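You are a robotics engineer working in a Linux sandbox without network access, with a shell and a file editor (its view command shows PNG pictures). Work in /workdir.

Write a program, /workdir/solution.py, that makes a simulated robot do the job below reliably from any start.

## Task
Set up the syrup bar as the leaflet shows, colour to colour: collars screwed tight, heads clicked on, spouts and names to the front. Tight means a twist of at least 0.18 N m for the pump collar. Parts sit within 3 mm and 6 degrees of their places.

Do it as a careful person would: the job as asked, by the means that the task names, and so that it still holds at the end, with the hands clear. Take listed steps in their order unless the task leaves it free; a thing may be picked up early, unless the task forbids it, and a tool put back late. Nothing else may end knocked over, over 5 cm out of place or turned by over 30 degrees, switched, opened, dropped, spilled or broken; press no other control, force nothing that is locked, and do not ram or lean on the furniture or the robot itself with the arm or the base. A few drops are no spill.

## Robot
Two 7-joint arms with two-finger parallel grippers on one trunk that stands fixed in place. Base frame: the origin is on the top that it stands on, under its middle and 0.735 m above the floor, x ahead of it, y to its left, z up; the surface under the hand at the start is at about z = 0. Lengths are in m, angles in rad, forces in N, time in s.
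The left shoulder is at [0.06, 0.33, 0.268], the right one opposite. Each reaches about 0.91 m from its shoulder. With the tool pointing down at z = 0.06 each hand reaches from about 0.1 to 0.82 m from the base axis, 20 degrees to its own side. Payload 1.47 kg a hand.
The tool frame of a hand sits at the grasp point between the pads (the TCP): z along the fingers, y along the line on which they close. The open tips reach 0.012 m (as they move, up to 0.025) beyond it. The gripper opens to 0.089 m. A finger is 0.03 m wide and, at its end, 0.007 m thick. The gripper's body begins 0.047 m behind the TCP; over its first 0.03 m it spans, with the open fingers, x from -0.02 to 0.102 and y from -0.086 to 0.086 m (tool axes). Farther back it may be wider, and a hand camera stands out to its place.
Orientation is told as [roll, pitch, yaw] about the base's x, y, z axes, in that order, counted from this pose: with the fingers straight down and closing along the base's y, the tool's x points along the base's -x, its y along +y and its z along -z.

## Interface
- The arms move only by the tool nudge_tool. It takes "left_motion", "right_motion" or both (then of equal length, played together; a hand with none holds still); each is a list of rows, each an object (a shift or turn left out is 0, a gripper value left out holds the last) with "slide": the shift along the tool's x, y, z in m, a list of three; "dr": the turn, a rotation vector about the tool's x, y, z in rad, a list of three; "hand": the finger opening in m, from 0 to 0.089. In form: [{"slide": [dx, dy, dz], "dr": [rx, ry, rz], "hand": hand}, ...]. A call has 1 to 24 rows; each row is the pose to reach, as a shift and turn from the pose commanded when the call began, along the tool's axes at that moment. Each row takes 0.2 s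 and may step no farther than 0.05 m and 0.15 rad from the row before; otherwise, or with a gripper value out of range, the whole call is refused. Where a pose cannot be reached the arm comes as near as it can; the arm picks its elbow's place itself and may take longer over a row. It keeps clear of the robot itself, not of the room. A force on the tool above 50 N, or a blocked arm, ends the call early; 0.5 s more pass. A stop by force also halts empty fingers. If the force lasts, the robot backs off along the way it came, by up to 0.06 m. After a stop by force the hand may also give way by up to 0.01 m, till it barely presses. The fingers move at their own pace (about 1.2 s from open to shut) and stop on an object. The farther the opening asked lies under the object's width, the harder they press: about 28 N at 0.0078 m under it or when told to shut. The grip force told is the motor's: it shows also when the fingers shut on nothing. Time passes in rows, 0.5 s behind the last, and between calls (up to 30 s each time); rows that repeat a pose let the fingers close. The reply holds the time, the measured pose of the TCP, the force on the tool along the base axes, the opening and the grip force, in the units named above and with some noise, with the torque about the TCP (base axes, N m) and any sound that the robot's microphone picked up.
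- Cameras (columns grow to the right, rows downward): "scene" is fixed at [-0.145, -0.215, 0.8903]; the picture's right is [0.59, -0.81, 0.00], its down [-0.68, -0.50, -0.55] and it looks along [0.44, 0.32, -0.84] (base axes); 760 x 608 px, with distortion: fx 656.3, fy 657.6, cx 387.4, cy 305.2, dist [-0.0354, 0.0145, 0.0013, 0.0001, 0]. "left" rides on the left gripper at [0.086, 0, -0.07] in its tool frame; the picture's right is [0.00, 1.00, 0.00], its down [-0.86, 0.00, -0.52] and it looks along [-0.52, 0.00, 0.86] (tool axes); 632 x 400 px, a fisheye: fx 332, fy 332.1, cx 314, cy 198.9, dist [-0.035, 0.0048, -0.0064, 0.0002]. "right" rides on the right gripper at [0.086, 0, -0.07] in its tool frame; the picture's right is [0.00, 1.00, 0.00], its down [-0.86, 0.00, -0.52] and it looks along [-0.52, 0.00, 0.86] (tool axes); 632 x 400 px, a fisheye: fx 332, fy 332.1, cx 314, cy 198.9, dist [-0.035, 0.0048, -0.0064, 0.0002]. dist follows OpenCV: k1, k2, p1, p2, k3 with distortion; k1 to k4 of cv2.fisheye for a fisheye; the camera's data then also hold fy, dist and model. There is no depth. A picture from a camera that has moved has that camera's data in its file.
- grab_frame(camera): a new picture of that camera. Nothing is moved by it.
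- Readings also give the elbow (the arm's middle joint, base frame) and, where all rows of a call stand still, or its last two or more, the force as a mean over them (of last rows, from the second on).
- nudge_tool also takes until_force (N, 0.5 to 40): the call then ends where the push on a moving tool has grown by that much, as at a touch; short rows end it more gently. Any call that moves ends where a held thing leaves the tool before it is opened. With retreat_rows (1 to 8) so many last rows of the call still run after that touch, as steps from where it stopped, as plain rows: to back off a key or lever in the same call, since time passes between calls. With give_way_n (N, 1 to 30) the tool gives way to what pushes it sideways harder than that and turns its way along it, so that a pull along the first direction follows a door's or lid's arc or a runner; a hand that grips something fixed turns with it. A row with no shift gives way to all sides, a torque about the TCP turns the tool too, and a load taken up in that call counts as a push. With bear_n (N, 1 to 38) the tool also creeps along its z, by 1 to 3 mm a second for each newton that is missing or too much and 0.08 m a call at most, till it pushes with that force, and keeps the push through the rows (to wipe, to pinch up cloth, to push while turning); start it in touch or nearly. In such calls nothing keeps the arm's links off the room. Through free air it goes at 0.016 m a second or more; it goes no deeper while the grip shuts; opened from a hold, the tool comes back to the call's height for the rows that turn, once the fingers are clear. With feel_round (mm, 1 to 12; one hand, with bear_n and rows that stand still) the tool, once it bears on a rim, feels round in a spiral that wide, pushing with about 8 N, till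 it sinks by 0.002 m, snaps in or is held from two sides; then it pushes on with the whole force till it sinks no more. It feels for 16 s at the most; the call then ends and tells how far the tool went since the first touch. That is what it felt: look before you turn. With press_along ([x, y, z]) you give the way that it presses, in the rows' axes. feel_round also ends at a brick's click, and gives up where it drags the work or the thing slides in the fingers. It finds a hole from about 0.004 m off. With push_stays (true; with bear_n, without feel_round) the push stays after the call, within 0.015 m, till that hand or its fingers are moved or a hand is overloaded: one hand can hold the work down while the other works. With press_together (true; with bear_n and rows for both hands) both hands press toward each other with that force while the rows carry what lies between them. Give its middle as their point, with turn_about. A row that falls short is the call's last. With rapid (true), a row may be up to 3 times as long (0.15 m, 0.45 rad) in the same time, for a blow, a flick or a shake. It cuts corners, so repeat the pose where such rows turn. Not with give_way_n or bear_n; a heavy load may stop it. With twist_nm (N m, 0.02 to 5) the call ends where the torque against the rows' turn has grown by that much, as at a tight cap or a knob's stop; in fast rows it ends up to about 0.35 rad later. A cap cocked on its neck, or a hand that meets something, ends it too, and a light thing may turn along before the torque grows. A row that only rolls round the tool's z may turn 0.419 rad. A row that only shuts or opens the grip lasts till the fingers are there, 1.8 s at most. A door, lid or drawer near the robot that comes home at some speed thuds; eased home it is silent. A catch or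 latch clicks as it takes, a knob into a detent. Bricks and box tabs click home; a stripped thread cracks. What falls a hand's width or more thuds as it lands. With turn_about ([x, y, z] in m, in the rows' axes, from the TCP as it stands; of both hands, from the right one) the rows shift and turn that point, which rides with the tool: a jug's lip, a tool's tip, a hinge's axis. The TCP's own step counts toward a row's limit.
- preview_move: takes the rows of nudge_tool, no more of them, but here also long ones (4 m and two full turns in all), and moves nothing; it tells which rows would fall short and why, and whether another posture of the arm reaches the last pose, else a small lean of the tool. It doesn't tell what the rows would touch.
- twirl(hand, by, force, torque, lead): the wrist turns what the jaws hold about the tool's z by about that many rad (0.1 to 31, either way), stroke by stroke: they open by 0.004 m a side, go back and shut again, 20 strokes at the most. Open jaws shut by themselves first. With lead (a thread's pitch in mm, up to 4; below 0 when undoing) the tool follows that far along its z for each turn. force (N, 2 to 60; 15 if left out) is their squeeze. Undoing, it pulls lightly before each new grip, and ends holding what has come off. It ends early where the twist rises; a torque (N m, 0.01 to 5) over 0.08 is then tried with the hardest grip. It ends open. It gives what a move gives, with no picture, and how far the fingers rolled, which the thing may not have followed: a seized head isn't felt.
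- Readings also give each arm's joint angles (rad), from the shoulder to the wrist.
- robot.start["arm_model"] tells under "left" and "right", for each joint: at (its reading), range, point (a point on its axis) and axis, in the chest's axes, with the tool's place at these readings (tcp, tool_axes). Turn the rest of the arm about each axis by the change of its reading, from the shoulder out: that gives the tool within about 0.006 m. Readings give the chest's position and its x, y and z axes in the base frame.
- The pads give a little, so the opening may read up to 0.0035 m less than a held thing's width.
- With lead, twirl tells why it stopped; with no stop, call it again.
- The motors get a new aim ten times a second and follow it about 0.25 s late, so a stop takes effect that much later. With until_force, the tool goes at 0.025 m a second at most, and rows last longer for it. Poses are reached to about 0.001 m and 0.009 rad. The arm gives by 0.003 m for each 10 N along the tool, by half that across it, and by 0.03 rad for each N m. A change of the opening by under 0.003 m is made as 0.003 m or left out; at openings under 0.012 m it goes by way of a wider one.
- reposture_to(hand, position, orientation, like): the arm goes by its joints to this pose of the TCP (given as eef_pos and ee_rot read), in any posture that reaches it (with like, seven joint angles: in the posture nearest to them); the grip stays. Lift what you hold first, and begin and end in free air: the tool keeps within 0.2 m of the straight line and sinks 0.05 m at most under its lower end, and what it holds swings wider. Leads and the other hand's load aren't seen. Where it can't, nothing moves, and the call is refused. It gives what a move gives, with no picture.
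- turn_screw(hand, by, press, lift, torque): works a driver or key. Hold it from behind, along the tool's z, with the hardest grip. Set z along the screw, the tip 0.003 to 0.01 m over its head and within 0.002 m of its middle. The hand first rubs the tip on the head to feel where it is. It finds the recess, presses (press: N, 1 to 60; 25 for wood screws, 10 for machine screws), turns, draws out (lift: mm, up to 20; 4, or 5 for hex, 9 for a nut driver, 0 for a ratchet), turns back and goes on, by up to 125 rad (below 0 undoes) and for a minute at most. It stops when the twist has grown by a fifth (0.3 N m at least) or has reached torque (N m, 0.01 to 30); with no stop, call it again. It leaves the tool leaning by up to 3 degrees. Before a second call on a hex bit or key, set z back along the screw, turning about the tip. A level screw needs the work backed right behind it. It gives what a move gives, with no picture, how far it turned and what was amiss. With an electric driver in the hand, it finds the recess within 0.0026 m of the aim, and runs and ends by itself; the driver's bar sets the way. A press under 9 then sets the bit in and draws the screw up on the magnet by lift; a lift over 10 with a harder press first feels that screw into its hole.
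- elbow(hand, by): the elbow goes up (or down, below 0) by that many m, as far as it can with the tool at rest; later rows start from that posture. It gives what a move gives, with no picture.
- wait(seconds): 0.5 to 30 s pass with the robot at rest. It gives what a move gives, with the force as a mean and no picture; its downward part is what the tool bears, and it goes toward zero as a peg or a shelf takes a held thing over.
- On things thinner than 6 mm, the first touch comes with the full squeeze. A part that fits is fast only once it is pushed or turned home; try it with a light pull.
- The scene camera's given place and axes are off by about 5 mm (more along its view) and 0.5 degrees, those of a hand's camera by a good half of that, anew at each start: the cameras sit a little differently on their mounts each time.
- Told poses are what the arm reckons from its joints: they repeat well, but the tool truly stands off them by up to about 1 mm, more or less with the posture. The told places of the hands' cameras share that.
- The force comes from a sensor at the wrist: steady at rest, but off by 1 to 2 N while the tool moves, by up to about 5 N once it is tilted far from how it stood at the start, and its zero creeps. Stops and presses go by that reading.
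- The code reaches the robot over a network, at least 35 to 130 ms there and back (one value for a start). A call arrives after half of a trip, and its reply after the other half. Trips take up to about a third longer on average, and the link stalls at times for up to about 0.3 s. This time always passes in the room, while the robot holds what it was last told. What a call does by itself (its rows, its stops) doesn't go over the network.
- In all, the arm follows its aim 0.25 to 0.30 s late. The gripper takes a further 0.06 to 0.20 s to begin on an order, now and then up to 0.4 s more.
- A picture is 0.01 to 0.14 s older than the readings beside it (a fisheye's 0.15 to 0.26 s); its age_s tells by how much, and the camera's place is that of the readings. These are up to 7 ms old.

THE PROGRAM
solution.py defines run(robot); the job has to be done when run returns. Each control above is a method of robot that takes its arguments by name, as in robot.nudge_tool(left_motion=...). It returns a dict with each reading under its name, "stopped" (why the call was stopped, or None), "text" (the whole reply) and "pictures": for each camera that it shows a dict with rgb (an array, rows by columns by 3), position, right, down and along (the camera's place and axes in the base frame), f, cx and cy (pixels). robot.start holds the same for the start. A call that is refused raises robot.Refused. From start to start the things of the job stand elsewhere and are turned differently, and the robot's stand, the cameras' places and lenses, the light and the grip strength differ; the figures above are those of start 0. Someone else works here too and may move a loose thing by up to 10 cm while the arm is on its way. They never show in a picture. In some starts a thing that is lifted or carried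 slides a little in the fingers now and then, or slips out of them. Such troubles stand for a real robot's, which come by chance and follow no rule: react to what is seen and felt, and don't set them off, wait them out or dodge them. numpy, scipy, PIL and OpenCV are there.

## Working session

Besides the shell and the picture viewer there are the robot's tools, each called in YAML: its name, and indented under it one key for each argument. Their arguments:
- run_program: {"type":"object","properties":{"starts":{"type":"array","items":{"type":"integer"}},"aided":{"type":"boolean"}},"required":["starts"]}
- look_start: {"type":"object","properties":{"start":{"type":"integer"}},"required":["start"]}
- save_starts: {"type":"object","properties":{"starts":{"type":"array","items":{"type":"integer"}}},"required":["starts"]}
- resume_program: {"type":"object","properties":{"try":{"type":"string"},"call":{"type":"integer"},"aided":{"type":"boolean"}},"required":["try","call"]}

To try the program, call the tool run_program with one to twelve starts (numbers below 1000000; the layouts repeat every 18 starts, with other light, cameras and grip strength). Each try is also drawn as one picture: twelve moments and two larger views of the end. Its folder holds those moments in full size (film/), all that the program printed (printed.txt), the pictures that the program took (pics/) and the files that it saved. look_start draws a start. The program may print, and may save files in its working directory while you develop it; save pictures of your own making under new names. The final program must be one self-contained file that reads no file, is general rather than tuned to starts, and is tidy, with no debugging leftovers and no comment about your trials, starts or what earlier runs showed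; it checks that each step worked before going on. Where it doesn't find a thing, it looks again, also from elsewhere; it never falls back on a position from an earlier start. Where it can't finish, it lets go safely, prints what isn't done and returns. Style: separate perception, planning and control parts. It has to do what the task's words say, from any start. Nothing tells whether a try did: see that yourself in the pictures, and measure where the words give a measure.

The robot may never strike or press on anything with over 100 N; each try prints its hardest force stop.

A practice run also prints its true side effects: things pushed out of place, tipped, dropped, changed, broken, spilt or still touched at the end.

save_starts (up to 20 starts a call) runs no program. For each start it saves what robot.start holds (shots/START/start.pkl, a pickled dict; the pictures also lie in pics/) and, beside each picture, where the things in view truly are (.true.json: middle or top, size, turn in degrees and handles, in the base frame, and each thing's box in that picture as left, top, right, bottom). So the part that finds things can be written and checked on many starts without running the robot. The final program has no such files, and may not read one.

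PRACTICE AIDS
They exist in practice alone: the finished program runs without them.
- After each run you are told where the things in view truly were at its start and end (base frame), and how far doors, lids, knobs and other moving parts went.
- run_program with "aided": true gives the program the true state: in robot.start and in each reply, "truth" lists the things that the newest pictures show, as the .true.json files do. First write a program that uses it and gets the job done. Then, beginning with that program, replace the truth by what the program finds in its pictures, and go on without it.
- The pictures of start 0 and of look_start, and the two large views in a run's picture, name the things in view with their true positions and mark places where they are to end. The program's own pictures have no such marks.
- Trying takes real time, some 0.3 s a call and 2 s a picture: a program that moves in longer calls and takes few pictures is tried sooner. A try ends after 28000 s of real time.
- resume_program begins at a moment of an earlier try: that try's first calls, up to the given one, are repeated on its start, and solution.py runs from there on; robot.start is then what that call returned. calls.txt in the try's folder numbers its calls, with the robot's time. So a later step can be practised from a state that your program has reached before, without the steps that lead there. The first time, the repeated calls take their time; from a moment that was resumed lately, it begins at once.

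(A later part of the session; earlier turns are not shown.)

```bash
cd /workdir; cat src/h_hands.py
```

```text
# ======================================================================================
# Control: both arms getting about, looking and handling things
# ======================================================================================

# Where the hands look round from: side, the tool's x, y, z, and the direction from it to its camera.
LOOKOUTS = (('left', 0.36, 0.2, 0.4, 0.0), ('right', 0.36, -0.2, 0.4, 0.0), ('left', 0.3, 0.25, 0.38, -1.6),
            ('left', 0.33, 0.33, 0.36, -2.1), ('left', 0.36, 0.45, 0.38, 0.3), ('left', 0.24, 0.42, 0.36, 1.6),
            ('left', 0.3, 0.1, 0.28, -0.6), ('right', 0.3, -0.25, 0.36, -1.3), ('right', 0.25, -0.1, 0.3, 2.8),
            ('right', 0.3, 0.05, 0.36, 1.4), ('right', 0.33, 0.05, 0.28, 0.2))
# Tries at a seat: mm towards the hand's camera, mm along the closing line, degrees of yaw.
AIMS = np.array([(0, 0, 0), (0, 0, 0), (0.9, 0, 0), (-0.9, 0, 0), (0, 0.8, 1.2), (0, -0.8, -1.2), (1.8, 0, 0),
                 (-1.8, 0, 0), (0, 0.8, -2.4), (0, -0.8, 2.4)]) * [0.001, 0.001, np.pi / 180]
GUARD = 9               # N; ends a move that should touch nothing
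BOTTLE_WEIGHT = 1.2     # N, at the least
TWIST = 0.25            # N m; the task asks for 0.18
THREAD_PITCH = 3        # mm


class Hands:
    """The two arms at work in a scene, which they keep up to date."""

    def __init__(self, robot, scene):
        self.robot, self.scene = robot, scene
        self.arms = {side: Arm(robot, side) for side in SIDES}

    # ---- getting about

    def now(self):
        return {side: arm.joints for side, arm in self.arms.items()}

    def busy(self):
        return next((arm for arm in self.arms.values() if arm.hold), None)

    def travel(self, arm, postures):
        """Goes to the last of the postures, with the other arm clear of all of them."""
        for each in self.arms.values():
            each.rise()
        paths = plan_travel(arm.side, postures, self.scene.things, arm.riding(), self.now())
        if paths is None:
            raise Trouble(f'the {arm.side} arm has no clear way')
        self.arms[other(arm.side)].follow(paths[0])
        arm.follow(paths[1])

    def recover(self):
        """Brings the hands up, holding nothing but a part that is still on its way."""
        for arm in self.arms.values():
            arm.rest()
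            if arm.hold and (arm.hold.part.pose is not None or not arm.grips(arm.hold.part)):
                arm.hold = None
            if not arm.hold and arm.is_low():
                arm.grip(min(arm.gap + 0.015, WIDE_OPEN))
            arm.rise()

    # ---- looking

    def look(self, arm):
        arm.rest()
        reply = self.robot.grab_frame(camera=arm.side)
        DBG.reply(reply)  #D
        return view_from(reply['pictures'][arm.side], arm.side, self.arms)

    def look_from(self, side, x, y, z, bearing, lean=0.0):
        """The view from a high place, in a list that is empty if the hand can't go there."""
        arm, things = self.arms[side], self.scene.things
        for each in self.arms.values():
            each.rise()
        postures, price = Space(side, things, arm.riding()).rate([[tool_down(x, y, z, bearing + np.pi, lean)]])
        if np.isinf(price[0]) or not plan_travel(side, postures[0], things, arm.riding(), self.now()):
            return []
        self.travel(arm, postures[0])
        return [self.look(arm)]

    def survey(self):
        scene = self.scene
        views = [view_from(picture, camera, self.arms) for camera, picture in self.robot.start['pictures'].items()]
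        scene.find_room(views)
        for arm in self.arms.values():
            arm.go(raised(arm.pose, max(0.36 - arm.pose[2, 3], 0.01)))
        for lookout in LOOKOUTS:
            views += self.look_from(*lookout)
            scene.find_room(views)
        views = [view for view in views if view.fisheye]
        scene.survey(views, [arm.mount for arm in self.arms.values()])
        scene.find_room(views)
        DBG.survey(self)  #D

    def search(self):
        """Looks round until nothing is missing, beginning where it was last seen."""
        scene, views = self.scene, []
        held = [arm.hold.part for arm in self.arms.values() if arm.hold]
        lost = [thing for thing in scene.missing() if thing not in held]
        near = next((scene.last_seen[thing][:2, 3] for thing in lost if thing in scene.last_seen), np.zeros(2))
        for lookout in sorted(LOOKOUTS, key=lambda lookout: length(lookout[1:3] - near)):
            if not lost:
                return
            views += self.look_from(*lookout)
            for thing in lost if len(views) > 1 else ():
                scene.find(thing, views, RECOGNISED + 0.15 * (len(views) < 5))
                DBG.found(thing)  #D
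            lost = [thing for thing in lost if thing.pose is None]

    def inspect(self, arm, body, views):
        """Adds a view, and refits what the hand holds and the things that it is about to meet."""
        scene, hold, view = self.scene, arm.hold, self.look(arm)
        views.append(view)
        if hold:
            if not arm.grips(hold.part):
                raise Trouble(f'the {hold.part} has left the fingers')
            hold.in_hand, agreement = scene.track_held(hold.part, hold.in_hand, arm.pose, view)
            if agreement < 0.7 * hold.agreement:
                hold.in_doubt = True
                raise Trouble(f'the {hold.part} seems to have slipped in the fingers')
        near = [thing for thing in scene.loose if thing.pose is not None and thing not in body
                and not scene.is_seated(thing) and length((thing.pose - arm.pose)[:2, 3]) < 0.25]
        lost = scene.gone(near, view) + ([] if not body or scene.refit(body, views) else body)
        if lost:
            scene.lose(*lost)
            raise Trouble('not where it was: ' + names(lost))

    def show(self, arm):
        """Holds a part out for the other hand's camera, to see from two sides how it lies in the fingers."""
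        hold, helper, towards = arm.hold, self.arms[other(arm.side)], MIRROR[arm.side]
        helper.grip(WIDE_OPEN)
        lean = np.clip(np.arctan2(hold.in_hand[0, 2], -hold.in_hand[2, 2]), -0.55, 0.55)
        self.look_from(arm.side, 0.28, -0.08 * towards, 0.38, 0.7 * towards, lean)
        views = self.look_from(helper.side, 0.28, 0.11 * towards, 0.38, np.pi / 2 * towards, -0.6) + [self.look(arm)]
        in_hand = self.scene.locate_held(hold.part, hold.in_hand, arm.pose, views)
        if in_hand is None:
            hold.misses += 1
            raise Trouble(f'the {hold.part} is not seen in the fingers')
        hold.in_hand, agreement = self.scene.track_held(hold.part, in_hand, arm.pose, views[-1])
        hold.agreement, hold.in_doubt = min(agreement, 0.85 * hold.agreement), False

    # ---- handling

    def take(self, transfer, beside=()):
        """Closes a hand on a thing, looking at it, and at the things beside it, again on the way down."""
        thing, grasp, arm = transfer.thing, transfer.grasp, self.arms[transfer.pick.side]
        grip, views = GRIPS[thing.kind], []
        body = [thing, *beside] if thing in self.scene.loose else []
        if abs(arm.gap - grip.opening) > 0.003:
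            arm.rise()
            arm.grip(grip.opening)
        self.travel(arm, transfer.pick.postures)
        top = np.vstack([solid.corners for solid in thing.solids])[:, 2].max()
        for height, step, force in ((top - grasp[2, 3] + fingertip(grip.opening) + 0.015, 0.02, GUARD), (0, 0.003, 5)):
            self.inspect(arm, body, views)
            if not reaches([thing.pose @ grasp], self.scene.others(thing), finger_balls(grip.opening), sides=[arm.side]):
                raise Trouble(f'there is no room for the hand at the {thing}')
            arm.go(raised(thing.pose @ grasp, height), step=step, until_force=force)
        self.inspect(arm, body, views)
        if apart(arm.pose, thing.pose @ grasp) > 0.004:
            raise Trouble(f'the {thing} is not between the fingers')
        arm.grip(grip.squeeze)
        DBG.note('took', thing, arm)  #D
        if not arm.grips(thing):
            raise Trouble(f'the fingers did not close on the {thing}')
        return arm

    def pick(self, transfer):
        part, arm = transfer.thing, self.take(transfer)
        in_hand = gripped(part.kind, inverse(arm.pose) @ part.pose, transfer.grasp)
        arm.hold = Hold(part, in_hand, (transfer.pick.postures, arm.pose))
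        self.scene.lose(part)
        arm.go(raised(arm.pose, 0.03), step=0.006)
        arm.rise()
        DBG.picked(arm)  #D
        return arm

    def put_back(self, arm):
        """Sets the held part down where it was taken from."""
        postures, tool = arm.hold.way_back
        self.travel(arm, postures)
        arm.go(raised(tool, arm.pose[2, 3] - tool[2, 3]))
        if not arm.move(raised(tool, 0.025), step=0.01, until_force=5):
            arm.move(raised(tool, -0.004), step=0.002, until_force=4)
        arm.release(arm.hold.part)

    def put(self, arm):
        """Sets the held part on its seat, and keeps hold of it."""
        scene, hold, part, views = self.scene, arm.hold, arm.hold.part, []
        grip, supports = GRIPS[part.kind], scene.supports(part)
        if hold.in_doubt:
            self.show(arm)
        way = plan_put(part, hold.in_hand, scene.seat(part), scene.things, arm.side, self.now())
        if way is None:
            hold.misses += 1
            raise Trouble(f'the {part} cannot be brought to its place as it is held')

        def aim_at(forward=0, sideways=0, yaw=0):
            tool = scene.seat(part) @ flat_pose(0, 0, grip.fits[way.choice] + yaw) @ inverse(hold.in_hand)
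            return shifted(tool, level_axes(tool)[:, :2] @ (forward, sideways))

        self.travel(arm, way.postures)
        self.inspect(arm, supports, views)
        arm.go(raised(aim_at(), grip.entry + 0.008), step=0.02, until_force=GUARD)
        for offset in AIMS[:None if hold.misses else 4]:
            self.inspect(arm, supports, views[:1])
            if self.lower(arm, aim_at(*offset)):
                part.pose = raised(scene.seat(part) @ flat_pose(0, 0, grip.fits[way.choice]), grip.proud)
                return
        hold.misses, hold.in_doubt = hold.misses + 1, True
        raise Trouble(f'the {part} does not go in')

    def lower(self, arm, aim):
        """One try at a seat; tells whether the held part went in. If not, the hand is above the seat again."""
        part, borne = arm.hold.part, arm.force[2]
        grip = GRIPS[part.kind]
        arm.go(raised(aim, grip.entry + 0.004), step=0.002)
        DBG.note('over', part, arm)  #D
        stopped = grip.entry > 0.04 and arm.move(raised(aim, 0.03), step=0.004, until_force=grip.force)
        stopped = stopped or arm.move(raised(aim, -0.005 - 0.0006 * grip.force), step=0.0015, until_force=grip.force)
        DBG.note(f'down {(arm.pose - aim)[2, 3] * 1000:.1f} {bool(stopped)}', part, arm)  #D
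        if not arm.grips(part):
            raise Trouble(f'the {part} has left the fingers')
        reached = arm.pose
        if stopped and reached[2, 3] - aim[2, 3] < grip.proud + grip.spare:
            return True
        arm.go(raised(reached, aim[2, 3] + grip.entry + 0.008 - reached[2, 3]), step=0.01)
        if part.kind in ('pump', 'collar', 'head') and borne - arm.rest()[2] > BOTTLE_WEIGHT:
            DBG.note('STUCK', part, arm)  #D
            arm.move(reached, step=0.002, until_force=grip.force)       # it is on, and has lifted the bottle
            return True
        return False

    def drag(self, transfer, goal, beside=()):
        """Takes hold of a thing and slides or turns it to the goal without lifting it."""
        thing = transfer.thing
        self.travel(self.arms[transfer.pick.side], np.vstack([transfer.put.postures, transfer.pick.postures]))
        start, arm = thing.pose, self.take(transfer, beside)
        in_hand = inverse(arm.pose) @ thing.pose
        arm.move(shifted(goal, (thing.pose - start)[:3, 3]) @ inverse(in_hand), step=0.006, until_force=35)
        moved = arm.pose @ in_hand
        thing.pose = flat_pose(*moved[:2, 3], yaw_of(moved), start[2, 3])
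        DBG.note('dragged', thing, arm)  #D
        arm.release(thing)
        return arm

    def tighten(self, collar, arm):
        """Screws a collar down, with the hand that holds it if that holds it well and can turn there."""
        scene = self.scene
        if arm and (apart(arm.pose @ arm.hold.in_hand, collar.pose) > 0.004
                    or not can_twirl(arm.side, arm.joints, scene.others(collar), self.now()[other(arm.side)])):
            arm.release(collar)
            arm = None
        if arm is None:
            transfer = plan_twirl(collar, scene.things, self.now())
            if transfer is None:
                raise Trouble(f'no hand can turn the {collar}')
            arm = self.take(transfer, scene.supports(collar))
        reply = arm.twirl(by=20, force=20, torque=TWIST, lead=THREAD_PITCH)
        DBG.note(f'twirl {reply["stopped"]} {reply.get("fingers rolled")} {reply.get("heard")}', collar, arm)  #D
        arm.release(collar)
        if 'torque asked' not in str(reply['stopped']):
            raise Trouble(f'the {collar} did not come tight')
        collar.pose = scene.seat(collar)
        return arm

    def click(self, head):
        """Presses a head home with the shut fingertips."""
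        way, home = plan_press(self.scene.seat(head), self.scene.others(head), self.now())
        if way is None:
            raise Trouble(f'no hand can press the {head}')
        arm = self.arms[way.side]
        arm.rise()
        arm.grip(0)
        self.travel(arm, way.postures)
        arm.go(raised(home, 0.016), step=0.01, until_force=GUARD)
        idle = arm.rest()
        arm.move(home, step=0.0015, until_force=4)
        pushed, clicked = np.zeros(3), False
        while not clicked and (arm.force - idle)[2] < 42 and pushed[2] > -0.06:
            step = 0.0002 * (arm.force - idle) * [1, 1, 0] - 0.003 * UP
            reply, above = arm.push(step), arm.pose[2, 3] - home[2, 3]
            pushed += step
            if reply['stopped'] or above < -0.004:
                break
            clicked = 'snap' in str(reply.get('heard')) or above < 0.001 and (arm.force - idle)[2] > 30
            DBG.note(f'press {reply.get("heard")}', head, arm) if clicked else 0  #D
        arm.push(0.012 * UP - pushed)
        arm.grip(0.07)
        if not clicked:
            raise Trouble(f'the {head} did not click')
        head.pose = self.scene.seat(head)
        return arm
```

```bash
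cd /workdir; cat src/f_planning.py
```

```text
# ======================================================================================
# Planning: grasps, clearances and paths
# ======================================================================================

class Grip(NamedTuple):
    pinch: tuple        # in the part's frame
    pad: tuple          # the same point in the tool's frame
    floor: float        # the fingertips stay above this height of the part
    width: float
    opening: float
    squeeze: float      # the opening asked for to hold it
    yaws: tuple         # of the tool about the pinch
    leans: tuple        # of the tool about the closing line, best first; below 0 lowers the camera
    fits: tuple         # the yaws at which the part fits its seat
    entry: float = 0.0  # height above its seat at which it may first touch
    force: float = 0.0  # with which it is set on its seat
    proud: float = 0.0  # how far above its seat it rests until it is fastened
    spare: float = 0.0  # how much higher still it may be let go


ROUND = tuple(np.arange(12) * np.pi / 6)
SQUARE = ROUND[::3]
ACROSS = (np.pi / 2, -np.pi / 2)
ABOUT_ACROSS = tuple(np.outer((1, 0.8, 1.2), ACROSS).flat)
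UPRIGHT = (0, -0.25, 0.25, -0.45)
GRIPS = {
    'bottle': Grip((0, 0, 0.082), (0, 0, 0.013), 0.05, 0.0495, 0.076, 0.0, SQUARE, UPRIGHT + (0.45, -0.65, 0.65),
                   SQUARE, entry=0.026, force=6, spare=0.012),
    'pump': Grip((0, 0, 0.011), (0, 0, 0.019), 0.0045, 0.0147, 0.035, 0.0, ROUND, UPRIGHT,
                 ROUND, entry=0.108, force=5, spare=0.012),
    'collar': Grip((0, 0, 0.009), (0, 0, 0.017), 0.002, 0.037, 0.056, 0.0, ROUND, UPRIGHT,
                   ROUND, entry=0.057, force=4, proud=0.006, spare=0.006),
    'head': Grip((0, 0, 0.021), (0, 0, 0.007), 0.003, 0.0255, 0.045, 0.0, ABOUT_ACROSS, UPRIGHT,
                 (0,), entry=0.013, force=11, proud=0.006, spare=0.0025),
    'card': Grip((0, 0, 0.038), (-0.006, 0, 0.0155), 0.02, 0.052, 0.064, 0.048, ACROSS[:1],
                 (-0.55, -0.47, -0.65, -0.4, -0.8), (0,), entry=0.016, force=4, spare=0.008),
    'caddy': Grip((0.04, POCKET_Y, 0.028), (0, 0, 0.017), 0.018, 0.028, 0.05, 0.0, ACROSS, UPRIGHT[:1], (0,)),
    'rack': Grip((0, 0, 0.116), (0, 0, 0.006), 0.09, 0.044, 0.066, 0.0, (0, np.pi), UPRIGHT, (0,)),
}
OVER_ALL = 0.215        # nothing on the table but the leaflet is this high
ROOMY = 0.015           # more clearance than this earns nothing
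SWEEP = np.array([0.5, 0.5, 0.3, 0.3, 0.2, 0.2, 0.08])      # about how far a radian of each joint moves the hand
DETOURS = np.random.default_rng(0).normal(size=(80, 7)) * [0.4, 0.4, 0, 0.5, 0.2, 0.4, 1.0]


def tool_down(x, y, z, yaw, lean=0.0):
    return flat_pose(x, y, yaw, z) @ pose_of(turn=TOOL_DOWN) @ pose_of(turn=(0, lean, 0))


def grasps_of(kind):
    """Tool poses in a part's frame, each with a price for being less handy."""
    grip = GRIPS[kind]
    for yaw, (rank, lean) in itertools.product(grip.yaws, enumerate(grip.leans)):
        tool = tool_down(*grip.pinch, yaw, lean) @ inverse(pose_of(grip.pad))
        lowest = carry(tool, [(x, 0, fingertip(grip.width)) for x in (-0.015, 0.015)])[:, 2].min()
        yield raised(tool, max(grip.floor - lowest, 0)), 0.25 * rank


def gripped(kind, seen, grasp):
    """The pose in the tool's frame of a part that was seen there, once the pads have centred and squared it."""
    in_hand = pose_of(seen[:3, 3], grasp[:3, :3].T) if kind == 'bottle' else seen
    return shifted(in_hand, (carry(seen, GRIPS[kind].pinch) * [1, 0, 1]) - carry(in_hand, GRIPS[kind].pinch))


def finger_balls(gap):
    tip = fingertip(gap)
    return [(x, sign * (gap / 2 + out), tip - back, radius) for sign in (-1, 1)
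            for xs, out, back, radius in (((-0.011, 0, 0.011), 0.004, 0.0045, 0.0045), ((-0.011, 0.011), 0.004, 0.014, 0.005),
                                          ((-0.007, 0.007), 0.008, 0.028, 0.009), ((-0.007, 0.007), 0.008, 0.043, 0.009),
                                          ((0,), 0.019, 0.064, 0.017), ((0,), 0.022, 0.085, 0.02))
            for x in xs]


def load_balls(thing, in_hand):
    """Balls in the tool's frame that cover a held part."""
    balls = []
    for solid in thing.solids:
        radius = length(solid.half[:2]) if solid.corner < solid.half[0] else solid.half[0]
        balls += [(*carry(in_hand @ solid.frame, (0, 0, z)), radius)
                  for z in np.linspace(-1, 1, 5) * max(solid.half[2] - radius / 2, 0)]
    return balls


def headroom(tool, balls):
    """How far the tool has to rise for the balls that ride on it to pass over everything."""
    balls = np.vstack([LINK_BALLS[LINK_BALLS[:, 0] == TOOL, 1:], balls])
    return OVER_ALL - (carry(tool, balls[:, :3])[:, 2] - balls[:, 3]).min()


def column(tool, balls):
    """Tool poses on the way straight up from this one to where it can travel."""
    rise = max(headroom(tool, balls), 0.04)
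    return [raised(tool, share * rise) for share in (0, 0.08, 0.2, 0.4, 0.7, 1)]


def other(side):
    return SIDES[1 - SIDES.index(side)]


def high_posture(side, heading, radius, height, roll=0.0):
    """A posture with the tool pointing down; the heading counts outward from straight ahead."""
    heading = -MIRROR[side] * heading
    x, y = SHOULDER[side][:2] + radius * np.array([np.cos(heading), np.sin(heading)])
    return postures_for(side, [tool_down(x, y, height, heading + np.pi - MIRROR[side] * roll)])[0][0]


PARKS = {side: [high_posture(side, heading, *fold) for heading in (0.8, 1.3, 0.3, 1.8, 2.3, 2.8, -0.2)
                for fold in ((0.3, 0.42), (0.42, 0.42), (0.3, 0.42, 1.5), (0.2, 0.42, 1.5), (0.42, 0.55))]
         for side in SIDES}


def gaps_between(middles, radii, balls):
    """For balls at an array of places, the gap to the nearest of a list of fixed balls."""
    return (cdist(middles.reshape(-1, 3), balls[:, :3]) - balls[:, 3]).min(1).reshape(middles.shape[:-1]) - radii


class Space:
    """The room that one arm has among the things, the mast and the other arm."""

    def __init__(self, side, things, riding, idle=None):
        """riding: balls of the fingers and their load; idle: the other arm's posture, if it is settled."""
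        self.side, self.riding = side, riding
        self.obstacles = obstacles_of(things)
        balls = np.column_stack(arm_balls(other(side), np.zeros(7) if idle is None else idle, finger_balls(WIDE_OPEN)))
        self.bodies = np.vstack([balls[:6] if idle is None else balls, MAST_BALLS])
        self.links = np.concatenate([LINK_BALLS[:, 0], np.full(len(riding), TOOL + 1)])

    def from_bodies(self, postures):
        middles, radii = arm_balls(self.side, postures, self.riding)
        return gaps_between(middles, radii, self.bodies)[:, self.links >= 2].min(1) - 0.012

    def clearance(self, postures, floor=0.0):
        """The least gap round the arm at each posture. Down at the table the hand needs less room."""
        middles, radii = arm_balls(self.side, postures, self.riding)
        low, far, fingers = self.links <= 2, self.links >= 5, self.links > TOOL
        things = np.minimum(self.obstacles.distance(middles), middles[..., 2] - floor) - radii
        things -= np.select([self.links < TOOL, self.links == TOOL], [0.01, 0.002], 0.0)
        if not floor:
            things[:, self.links == TOOL] *= 1.6
            things[:, fingers] = 4 * (self.obstacles.distance(middles[:, fingers]) - radii[fingers])
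        itself = length(middles[:, far, None] - middles[:, None, low]) - radii[far, None] - radii[low] - 0.02
        return np.min([things[:, self.links > 2].min(1), itself.min((1, 2)), self.from_bodies(postures)], axis=0)

    def rate(self, columns):
        """For lists of tool poses: the postures along each and its price, which is inf where it is not clear."""
        columns = np.asarray(columns)
        joints, valid = postures_for(self.side, columns.reshape(-1, 4, 4))
        joints, valid = joints.reshape(*columns.shape[:2], 7), valid.reshape(columns.shape[:2]).all(1)
        valid &= np.abs(np.diff(joints, axis=1)).max((1, 2), initial=0) < 1.0
        gap = np.full(len(columns), -1.0)
        if valid.any():
            gap[valid] = self.clearance(joints[valid].reshape(-1, 7)).reshape(valid.sum(), -1).min(1)
        price = (2 * (1 - np.minimum(gap / ROOMY, 1)) + 2 * (np.abs(joints[..., 6]).max(1) / 2.85) ** 6
                 + ramp(joints[..., 3].max(1), 2.9, 3.15) + 0.6 * ramp(-joints[..., 3].min(1), -1.9, -0.7)
                 + ramp(np.abs(joints[..., 4]).max(1), 0.8, 2.0))
        return joints, np.where(gap > 0, price, np.inf)

    def path(self, start, goal):
        """Postures that lead from start to goal high over the table, or None."""
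        floor = OVER_ALL - 0.02
        at_ends = self.clearance(np.array([start, goal]), floor).min() - 0.003
        routes = [[goal]]
        for radius, height in ((0.42, 0.42), (0.3, 0.42), (0.2, 0.42), (0.2, 0.32), (0.3, 0.5), (0.16, 0.5),
                               (0.55, 0.38)):
            bent = high_posture(self.side, 0, radius, height) * [0, 1, 1, 1, 1, 1, 0]
            leave, arrive = (bent + end * [1, 0, 0, 0, 0, 0, 1] for end in (start, goal))
            routes += [[(leave + arrive) / 2, goal], [leave, goal], [arrive, goal], [leave, arrive, goal]]
        detours = (start + goal) / 2 + DETOURS
        routes += [[via, goal] for via in detours[in_range(detours)] if tool_at(self.side, via)[2, 2] < -0.8]
        for needed, route in itertools.product((ROOMY, 0.005), routes):
            legs = list(zip([start] + route, route))
            swept = np.vstack([np.linspace(a, b, 2 + int(np.abs(b - a) @ SWEEP / 0.012)) for a, b in legs])
            if self.clearance(swept, floor).min() >= min(needed, at_ends):
                return [stop for a, b in legs for stop in np.linspace(a, b, 2 + int(np.abs(b - a)[:6].max()))[1:]]
        return None


def parks_for(side, postures, things, riding, idle):
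    """Postures of the other arm that leave room for these of this arm, the best first."""
    parks = [idle] + list(itertools.compress(PARKS[other(side)], Space(
        other(side), things, finger_balls(WIDE_OPEN)).clearance(np.array(PARKS[other(side)])) > ROOMY))
    room = np.minimum([Space(side, [], riding, park).from_bodies(postures).min() for park in parks], 0.05).round(3)
    return [parks[k] for k in np.argsort(-room, kind='stable') if room[k] > 0]


def plan_travel(side, postures, things, riding, now):
    """Paths for the other arm to make way and for this arm to reach the last of the postures, or None."""
    idle = other(side)
    for park in parks_for(side, postures, things, riding, now[idle]):
        away = [] if park is now[idle] else Space(idle, things, finger_balls(WIDE_OPEN), now[side]).path(now[idle], park)
        there = None if away is None else Space(side, things, riding, park).path(now[side], postures[-1])
        if there:
            return away, there
    return None


class Reach(NamedTuple):
    price: float
    side: str
    choice: int             # which of the tool poses on offer
    postures: np.ndarray    # from the tool pose up to where the arm travels


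def reaches(tools, things, fingers, loads=None, sides=SIDES):
    """The ways to get to any of the tool poses from above, the cheapest first; loads has balls for each pose."""
    columns, found = [column(tool, fingers + load) for tool, load in zip(tools, loads or itertools.repeat([]))], []
    for side in sides:
        postures, prices = Space(side, things, fingers).rate(columns)
        found += [Reach(prices[k], side, k, postures[k]) for k in np.flatnonzero(np.isfinite(prices))]
    return sorted(found, key=lambda reach: reach.price)


def has_room(reach, things, fingers, now):
    return bool(parks_for(reach.side, reach.postures, things, fingers, now[other(reach.side)]))


class Transfer(NamedTuple):
    price: float
    thing: Thing
    grasp: np.ndarray       # the tool's pose in the thing's frame
    pick: Reach
    put: Reach


def plan_transfer(thing, goal, things, now):
    """The best grasp with which one arm can both take a thing and set it at the goal, or None."""
    grip = GRIPS[thing.kind]
    things, fingers = [each for each in things if each is not thing], finger_balls(grip.opening)
    grasps, handiness = zip(*grasps_of(thing.kind))
    loads = [load_balls(thing, inverse(grasp)) for grasp in grasps] if thing.kind in SEAT_HEIGHTS else None
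    picks, puts = (reaches([pose @ grasp for grasp in grasps], things, fingers, loads) for pose in (thing.pose, goal))
    turned = np.array([[flat_pose(0, 0, fit) @ grasp for fit in grip.fits] for grasp in grasps])
    alike = (np.abs(turned[:, :, None] - np.array(grasps)).max((3, 4)) < 1e-6).any(1)
    pairs = [Transfer(pick.price + put.price + handiness[pick.choice], thing, grasps[pick.choice], pick, put)
             for pick in picks for put in puts if pick.side == put.side and alike[pick.choice, put.choice]]
    return next((pair for pair in sorted(pairs, key=lambda pair: pair.price)
                 if has_room(pair.pick, things, fingers, now) and has_room(pair.put, things, fingers, now)), None)


def plan_put(part, in_hand, seat, things, side, now):
    """The way to bring a held part to its seat, its choice being one of the yaws that fit; or None."""
    grip = GRIPS[part.kind]
    fingers, loads = finger_balls(grip.opening), [load_balls(part, in_hand)] * len(grip.fits)
    ways = reaches([seat @ flat_pose(0, 0, fit) @ inverse(in_hand) for fit in grip.fits], things, fingers, loads, [side])
    return next((way for way in ways if has_room(way, things, fingers, now)), None)


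def plan_press(seat, things, now):
    """The way to press a head on to this seat with shut fingers, or None; and the tool's pose once it is home."""
    tools, fingers = [seat @ tool_down(0, 0, HEAD_TOP + fingertip(0), yaw) for yaw in ROUND], finger_balls(0)
    way = min((way for way in reaches(tools, things, fingers) if has_room(way, things, fingers, now)),
              key=lambda way: way.price + 0.2 * np.abs(way.postures[0] - now[way.side]).max(), default=None)
    return way, way and tools[way.choice]


def with_rolls(postures):
    """The postures, and those through which the wrist may roll from the first."""
    return np.vstack([[[*postures[0][:6], roll] for roll in np.linspace(-3, 3, 21)], postures])


def can_twirl(side, posture, things, idle):
    space = Space(side, things, finger_balls(GRIPS['collar'].opening), idle)
    return tool_at(side, posture)[2, 2] < -0.999 and space.clearance(with_rolls([posture])).min() > 0.002


def plan_twirl(collar, things, now):
    """An upright grasp of a seated collar, where possible with room for the wrist to roll all round; or None."""
    things, fingers = [each for each in things if each is not collar], finger_balls(GRIPS['collar'].opening)
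    grasps = [grasp for grasp, price in grasps_of('collar') if not price]
    ways = reaches([collar.pose @ grasp for grasp in grasps], things, fingers)
    rolling = [way._replace(postures=with_rolls(way.postures)) for way in ways if can_twirl(way.side, way.postures[0], things, None)]
    return next((Transfer(way.price, collar, grasps[way.choice], way, way) for way in rolling + ways
                 if has_room(way, things, fingers, now)), None)


def card_price(caddy, fixtures, now):
    """How awkward the worst card slot is to reach once the caddy stands full at this pose."""
    things = fixtures + [Thing('caddy', None, caddy)] + [
        Thing(kind, colour, seat_of(kind, colour, caddy)) for kind in ('bottle', 'collar', 'head') for colour in COLOURS]
    grasps, handiness = zip(*grasps_of('card'))
    fingers, loads = finger_balls(GRIPS['card'].opening), [load_balls(Thing('card'), inverse(grasp)) for grasp in grasps]
    worst = 0.0
    for colour in COLOURS:
        puts = reaches([seat_of('card', colour, caddy) @ grasp for grasp in grasps], things, fingers, loads)
        worst = max(worst, next((put.price + handiness[put.choice] for put in puts
                                 if has_room(put, things, fingers, now)), np.inf))
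        if np.isinf(worst):
            break
    return worst


def slides_of(thing, things, distances, angles):
    """Yields the poses to which a thing can be slid without touching anything, each with a price."""
    obstacles = obstacles_of(each for each in things if each is not thing)
    half = np.vstack([solid.corners for solid in thing.solids]).max(0)
    rim = np.array([(x, y, z) * half for x in np.linspace(-1, 1, 21) for y in np.linspace(-1, 1, 9) for z in (0.2, 1)])
    for distance, angle in itertools.product(distances, angles):
        for heading in np.arange(12 if distance else 1) * np.pi / 6:
            shift = distance * np.array([np.cos(heading), np.sin(heading), 0])
            way = [shifted(thing.pose, share * shift) @ flat_pose(0, 0, share * angle) for share in (0.4, 0.7, 1)]
            swept = np.vstack([carry(pose, rim) for pose in way])
            if min(obstacles.distance(swept).min(), gaps_between(swept * [1, 1, 0], 0, FEET).min(), swept[:, 0].min() - 0.02) > 0.012:
                yield way[-1], 10 * distance + abs(angle)


def plan_slide(thing, things, now, price_at, bearable, distances, angles):
    """The transfer and goal that bring price_at(pose) lowest by sliding a thing, or None if it is as well left."""
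    standing = price_at(thing.pose)
    if standing < bearable:
        return None
    offers = sorted(((price_at(goal) + price, goal) for goal, price in slides_of(thing, things, distances, angles)),
                    key=lambda offer: offer[0])
    for price, goal in offers:
        transfer = plan_transfer(thing, goal, things, now) if price < standing - 0.5 else None
        if transfer:
            return transfer, goal
    return None


def plan_caddy_slide(scene, now):
    """A small slide of the empty caddy, if its card slots are hard to reach where it stands."""
    fixed = [thing for thing in scene.fixtures if thing is not scene.rack]
    return plan_slide(scene.caddy, scene.things, now, lambda pose: card_price(pose, fixed, now),
                      2.6, (0, 0.04), (0, -0.25, 0.25, -0.45, 0.45))


def plan_rack_slide(scene, now):
    """A slide of the empty rack, if it stands in the way of the hand that brings the cards."""
    fixed = [thing for thing in scene.fixtures if thing is not scene.rack]
    return plan_slide(scene.rack, scene.things, now,
                      lambda pose: card_price(scene.caddy.pose, fixed + [Thing('rack', None, pose)], now),
                      1.8, (0.04, 0.08, 0.12), (0,))


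def plan_rack_return(home, scene, now):
    transfer = apart(scene.rack.pose, home) > 0.02 and plan_transfer(scene.rack, home, scene.things, now)
    return transfer and (transfer, home)
```

```bash
cd /workdir; cat src/g_control.py src/c_arm.py
```

```text
# ======================================================================================
# Control: the moves of one arm, and pictures
# ======================================================================================

class Trouble(Exception):
    """A step did not go as it should."""


class Arm:
    """One arm with its latest readings, its camera's mount and what it holds."""

    def __init__(self, robot, side):
        self.robot, self.side = robot, side
        self.mount = np.eye(4)      # the camera's true pose in the frame of its told pose
        self.hold = None
        self.read(robot.start)

    def read(self, reply):
        position, angles, self.joints, self.force, self.gap = (
            np.array(reply[f'{self.side}_{name}'], float)
            for name in ('eef_pos', 'ee_rot', 'joint angles', 'wrist_force', 'finger_gap'))
        self.pose = pose_of(position, Rotation.from_euler('xyz', angles).as_matrix() @ TOOL_DOWN)
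        DBG.reply(reply)  #D
        return reply

    def call(self, control, **arguments):
        try:
            return self.read(control(**arguments))
        except self.robot.Refused as refusal:
            raise Trouble(f'a move of the {self.side} arm was refused: {refusal}') from refusal

    def nudge(self, rows, **options):
        return self.call(self.robot.nudge_tool, **{f'{self.side}_motion': rows}, **options)

    def move(self, target, step=0.03, **options):
        """Goes straight to a tool pose; returns why it stopped early, if it did."""
        change = inverse(self.pose) @ target
        slide, turn = change[:3, 3], turn_of(change)
        count = int(min(max(length(slide) / step, length(turn) / 0.1) + 1, 24))
        return self.nudge([{'slide': (share * slide).tolist(), 'dr': (share * turn).tolist()}
                           for share in np.arange(1, count + 1) / count], **options)['stopped']

    def go(self, target, **options):
        """A move that has to arrive."""
        stopped = self.move(target, **options)
        if stopped or apart(self.pose, target) > 0.008:
            raise Trouble(f'the {self.side} hand did not get through: {stopped or "out of reach"}')

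    def push(self, shift):
        """Shifts the commanded pose along the base axes, whatever the tool bears on; returns the reply."""
        count = int(length(shift) / 0.02 + 1)
        return self.nudge([{'slide': (share * shift @ self.pose[:3, :3]).tolist()}
                           for share in np.arange(1, count + 1) / count])

    def grip(self, opening):
        self.nudge([{'hand': float(opening)}])

    def reposture(self, posture):
        """Goes to a posture by the joints; tells whether the robot took the order."""
        tool = tool_at(self.side, posture)
        angles = Rotation.from_matrix(tool[:3, :3] @ TOOL_DOWN).as_euler('xyz')
        try:
            reply = self.read(self.robot.reposture_to(
                hand=self.side, position=tool[:3, 3].tolist(), orientation=angles.tolist(), like=posture.tolist()))
        except self.robot.Refused:
            DBG.say('REFUSED', self.side, self.joints, posture.round(2))  #D
            return False
        if reply['stopped']:
            raise Trouble(f'the {self.side} arm was stopped: {reply["stopped"]}')
        return True

    def follow(self, postures):
        """Passes through postures. Where the robot finds no way by itself, the tool is led part of it."""
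        for posture in postures:
            for between in np.linspace(self.joints, posture, 5)[1:]:
                if self.reposture(posture):
                    break
                self.go(tool_at(self.side, between))

    def twirl(self, **options):
        return self.call(self.robot.twirl, hand=self.side, **options)

    def rest(self):
        """Stands still for a moment; returns the mean force on the tool."""
        self.call(self.robot.wait, seconds=0.5)
        return self.force

    def riding(self):
        """Balls that cover the fingers and what they hold."""
        return finger_balls(self.gap) + (load_balls(self.hold.part, self.hold.in_hand) if self.hold else [])

    def grips(self, thing):
        return abs(self.gap - GRIPS[thing.kind].width) < 0.003

    def is_low(self):
        return headroom(self.pose, self.riding()) > 0.004

    def rise(self):
        if self.is_low():
            self.go(raised(self.pose, headroom(self.pose, self.riding())))

    def release(self, thing):
        self.grip(GRIPS[thing.kind].opening)
        self.hold = None
        self.go(raised(self.pose, 0.03), step=0.01)


class Hold:
    """A part in a hand."""

    def __init__(self, part, in_hand, way_back):
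        self.part, self.in_hand, self.way_back = part, in_hand, way_back
        self.agreement = 0.83       # how well the hand's camera should show it while it has not slipped
        self.in_doubt = False
        self.misses = 0


def view_from(picture, camera, arms):
    """A view from a picture that was taken with the arms as they stand."""
    solids = body_solids({side: arm.joints for side, arm in arms.items()},
                         {side: arm.gap for side, arm in arms.items()}, camera)
    DBG.picture(picture, camera, arms)  #D
    if camera not in arms:
        return View(picture, np.eye(4), solids)
    arm = arms[camera]
    fingertips = Thing('fingertips', pose=arm.pose) if arm.gap > WIDE_OPEN - 0.001 else None
    return View(picture, arm.mount, solids, fingertips)


# ======================================================================================
# The robot's body: kinematics, and balls that cover it
# ======================================================================================

SIDES = ('left', 'right')
MIRROR = {'left': -1, 'right': 1}
SHOULDER = {'left': np.array([0.06, 0.33, 0.268]), 'right': np.array([0.06, -0.33, 0.268])}
LINK_STEPS = np.array([[0, 0, 0], [0, 0, 0], [0, 0, 0.293], [0.0525, 0, 0], [-0.0775, 0, 0.3425],
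                       [0, 0, 0], [-0.076, 0, 0.097], [0, 0, 0.1498]])
JOINT_RANGE = np.array([[-3.054, -2.02, -3.054, -0.05, -3.054, -1.658, -3.054],
                        [3.054, 2.06, 3.054, 3.159, 3.054, 3.107, 3.054]])
JOINT_SPARE = np.array([[0.2, 0.05, 0.2, 0.65, 0.2, 0.1, 0.2], [0.2, 0.05, 0.2, 0.03, 0.2, 0.1, 0.2]])
TOOL = 8
WIDE_OPEN = 0.089

# link, x, y, z, radius
LINK_BALLS = np.array([
    (0, 0, 0, -.245, .06), (0, 0, 0, -.19, .055), (0, 0, 0, -.14, .052),
    (1, 0, 0, -.09, .05), (1, 0, 0, -.04, .05), (1, 0, 0, 0, .052), (1, 0, .035, 0, .052),
    (2, 0, .08, 0, .056), (2, 0, .08, .06, .048), (2, 0, .06, .115, .052), (2, 0, 0, .125, .052),
    (2, 0, 0, .17, .05),
    (3, 0, 0, -.07, .05), (3, .005, 0, -.02, .05), (3, .0525, .005, 0, .05), (3, .0525, -.04, 0, .048),
    (4, 0, -.085, 0, .052), (4, -.03, -.085, .045, .045), (4, -.06, -.075, .085, .048),
    (4, -.0775, 0, .1, .05), (4, -.0775, -.03, .09, .05), (4, -.0775, 0, .16, .048),
    (5, 0, 0, -.14, .046), (5, 0, -.04, -.11, .03), (5, 0, -.075, -.075, .028), (5, 0, -.075, 0, .04),
    (5, 0, -.075, -.04, .03),
    (6, 0, -.025, 0, .042), (6, 0, .015, 0, .046), (6, -.076, 0, -.015, .046), (6, -.076, 0, .035, .044),
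    (6, -.076, 0, .075, .042),
    (8, 0, 0, -.066, .023), (8, 0, 0, -.098, .031), (8, 0, .048, -.165, .012), (8, .055, 0, -.108, .012),
    *[(8, x, sign * y, z, radius) for sign in (-1, 1)
      for x, y, z, radius in ((0, .03, -.066, .023), (0, .022, -.098, .031), (0, .008, -.135, .04),
                              (-.043, .01, -.091, .016), (-.043, .01, -.108, .016), (.091, .006, -.083, .021))]])
MAST_BALLS = np.array([(0, 0, .025, .052), (.04, 0, .075, .035), (-.05, 0, .075, .035), (-.125, .01, .8, .075)]
                      + [(-.16 * t, 0, .09 + .63 * t, .028) for t in np.linspace(0, 1, 16)])
FEET = np.array([(0, 0, 0, 0.06)] + [(*SHOULDER[side][:2], 0, 0.07) for side in SIDES])


def joint_turn(axis, angles):
    """Rotation matrices about y (axis 1) or z (axis 2)."""
    a, b = (2, 0) if axis == 1 else (0, 1)
    turn = np.zeros(np.shape(angles) + (3, 3))
    turn[..., axis, axis] = 1
    turn[..., a, a] = turn[..., b, b] = np.cos(angles)
    turn[..., b, a] = np.sin(angles)
    turn[..., a, b] = -turn[..., b, a]
    return turn


def link_frames(side, joints):
    """Origins and axes of the base, the seven links and the tool, for any array of postures."""
    joints = np.asarray(joints, float)
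    origins = [np.broadcast_to(SHOULDER[side], joints.shape[:-1] + (3,))]
    axes = [np.broadcast_to(np.eye(3), joints.shape[:-1] + (3, 3))]
    for i in range(7):
        origins.append(origins[-1] + axes[-1] @ LINK_STEPS[i])
        axes.append(axes[-1] @ (joint_turn(1, joints[..., i]) if i % 2
                                else joint_turn(2, MIRROR[side] * joints[..., i])))
    origins.append(origins[-1] + axes[-1] @ LINK_STEPS[7])
    axes.append(axes[-1] * [-1, -1, 1])
    return np.stack(origins, -2), np.stack(axes, -3)


def tool_at(side, joints):
    origins, axes = link_frames(side, joints)
    return pose_of(origins[TOOL], axes[TOOL])


def postures_for(side, tools):
    """Joint angles for tool poses, with the elbow up and in the arm's plane, and which of them are valid."""
    tools = np.asarray(tools)
    wrist = tools[:, :3, 3] - (LINK_STEPS[6, 2] + LINK_STEPS[7, 2]) * tools[:, :3, 2] - SHOULDER[side]
    heading, out, high = np.arctan2(wrist[:, 1], wrist[:, 0]), length(wrist[:, :2]) + LINK_STEPS[6, 0], wrist[:, 2]
    upper, fore = LINK_STEPS[2] + LINK_STEPS[3], LINK_STEPS[4]
    span = np.hypot(out, high)

    def lean(link, other, sign):
        cosine = (link @ link + span ** 2 - other @ other) / (2 * length(link) * span)
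        return np.arctan2(out, high) + sign * np.arccos(np.clip(cosine, -1, 0.999)) - np.arctan2(link[0], link[2])

    shoulder, elbow, zero = lean(upper, fore, -1), lean(fore, upper, 1), 0 * span
    roll = heading - np.arctan2(tools[:, 0, 1], -tools[:, 1, 1])
    joints = np.column_stack([MIRROR[side] * heading, shoulder, zero, elbow - shoulder, zero, np.pi - elbow,
                              MIRROR[side] * roll])
    for _ in range(12):
        origins, axes = link_frames(side, joints)
        miss = np.hstack([tools[:, :3, 3] - origins[:, TOOL],
                          turn_of(tools[:, :3, :3] @ axes[:, TOOL].transpose(0, 2, 1))])
        hinges = np.stack([axes[:, i + 1, :, 1] if i % 2 else MIRROR[side] * axes[:, i + 1, :, 2] * (i != 2)
                           for i in range(7)], 1)
        effect = np.dstack([np.cross(hinges, origins[:, TOOL:] - origins[:, 1:TOOL]), hinges])
        step = (effect @ np.linalg.solve(effect.transpose(0, 2, 1) @ effect + 1e-5 * np.eye(6), miss[..., None]))[..., 0]
        joints += step / np.maximum(1, np.abs(step).max(1, keepdims=True) / 0.4)
    joints[:, 6] = wrap(joints[:, 6])
    return joints, in_range(joints) & (length(miss) < 1e-3)


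def in_range(joints):
    return np.all((joints > JOINT_RANGE[0] + JOINT_SPARE[0]) & (joints < JOINT_RANGE[1] - JOINT_SPARE[1]), axis=1)


def fingertip(gap):
    """How far the fingers reach beyond the tool's origin."""
    return np.interp(gap, [0, 0.037, 0.052, 0.07, WIDE_OPEN], [0.025, 0.0245, 0.0225, 0.0185, 0.012])


def finger_solids(gap):
    """The fingers and their knuckles in the tool's frame."""
    tip = fingertip(gap)
    return [block('finger', width, thick, tip - back, tip - front, (0, sign * (gap / 2 + inset + thick / 2)))
            for sign in (-1, 1)
            for width, inset, thick, back, front in ((0.03, 0, 0.008, 0.045, 0), (0.02, 0.002, 0.013, 0.06, 0.022),
                                                     (0.024, 0.002, 0.032, 0.09, 0.052))]


def arm_balls(side, joints, extra=()):
    """Middles and radii of the balls that cover an arm, and of extra ones that ride on its tool."""
    balls = np.vstack([LINK_BALLS, *[(TOOL, *ball) for ball in extra]])
    balls[balls[:, 0] < TOOL, 2] *= MIRROR[side]
    origins, axes = link_frames(side, joints)
    links = balls[:, 0].astype(int)
    return origins[..., links, :] + (axes[..., links, :, :] @ balls[:, 1:4, None])[..., 0], balls[:, 4]


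def body_solids(postures, gaps, camera):
    """The robot as solids with their poses, as far as it can hide things from a camera."""
    placed = [(disc(None, 2 * r, -r, r), pose_of(at)) for *at, r in MAST_BALLS]
    for side in SIDES:
        middles, radii = arm_balls(side, postures[side])
        placed += [(disc(None, 2 * r, -r, r), pose_of(at)) for at, r, link in zip(middles, radii, LINK_BALLS[:, 0])
                   if side != camera or link < 6]
        placed += [(solid, tool_at(side, postures[side])) for solid in finger_solids(gaps[side])]
    return placed
```

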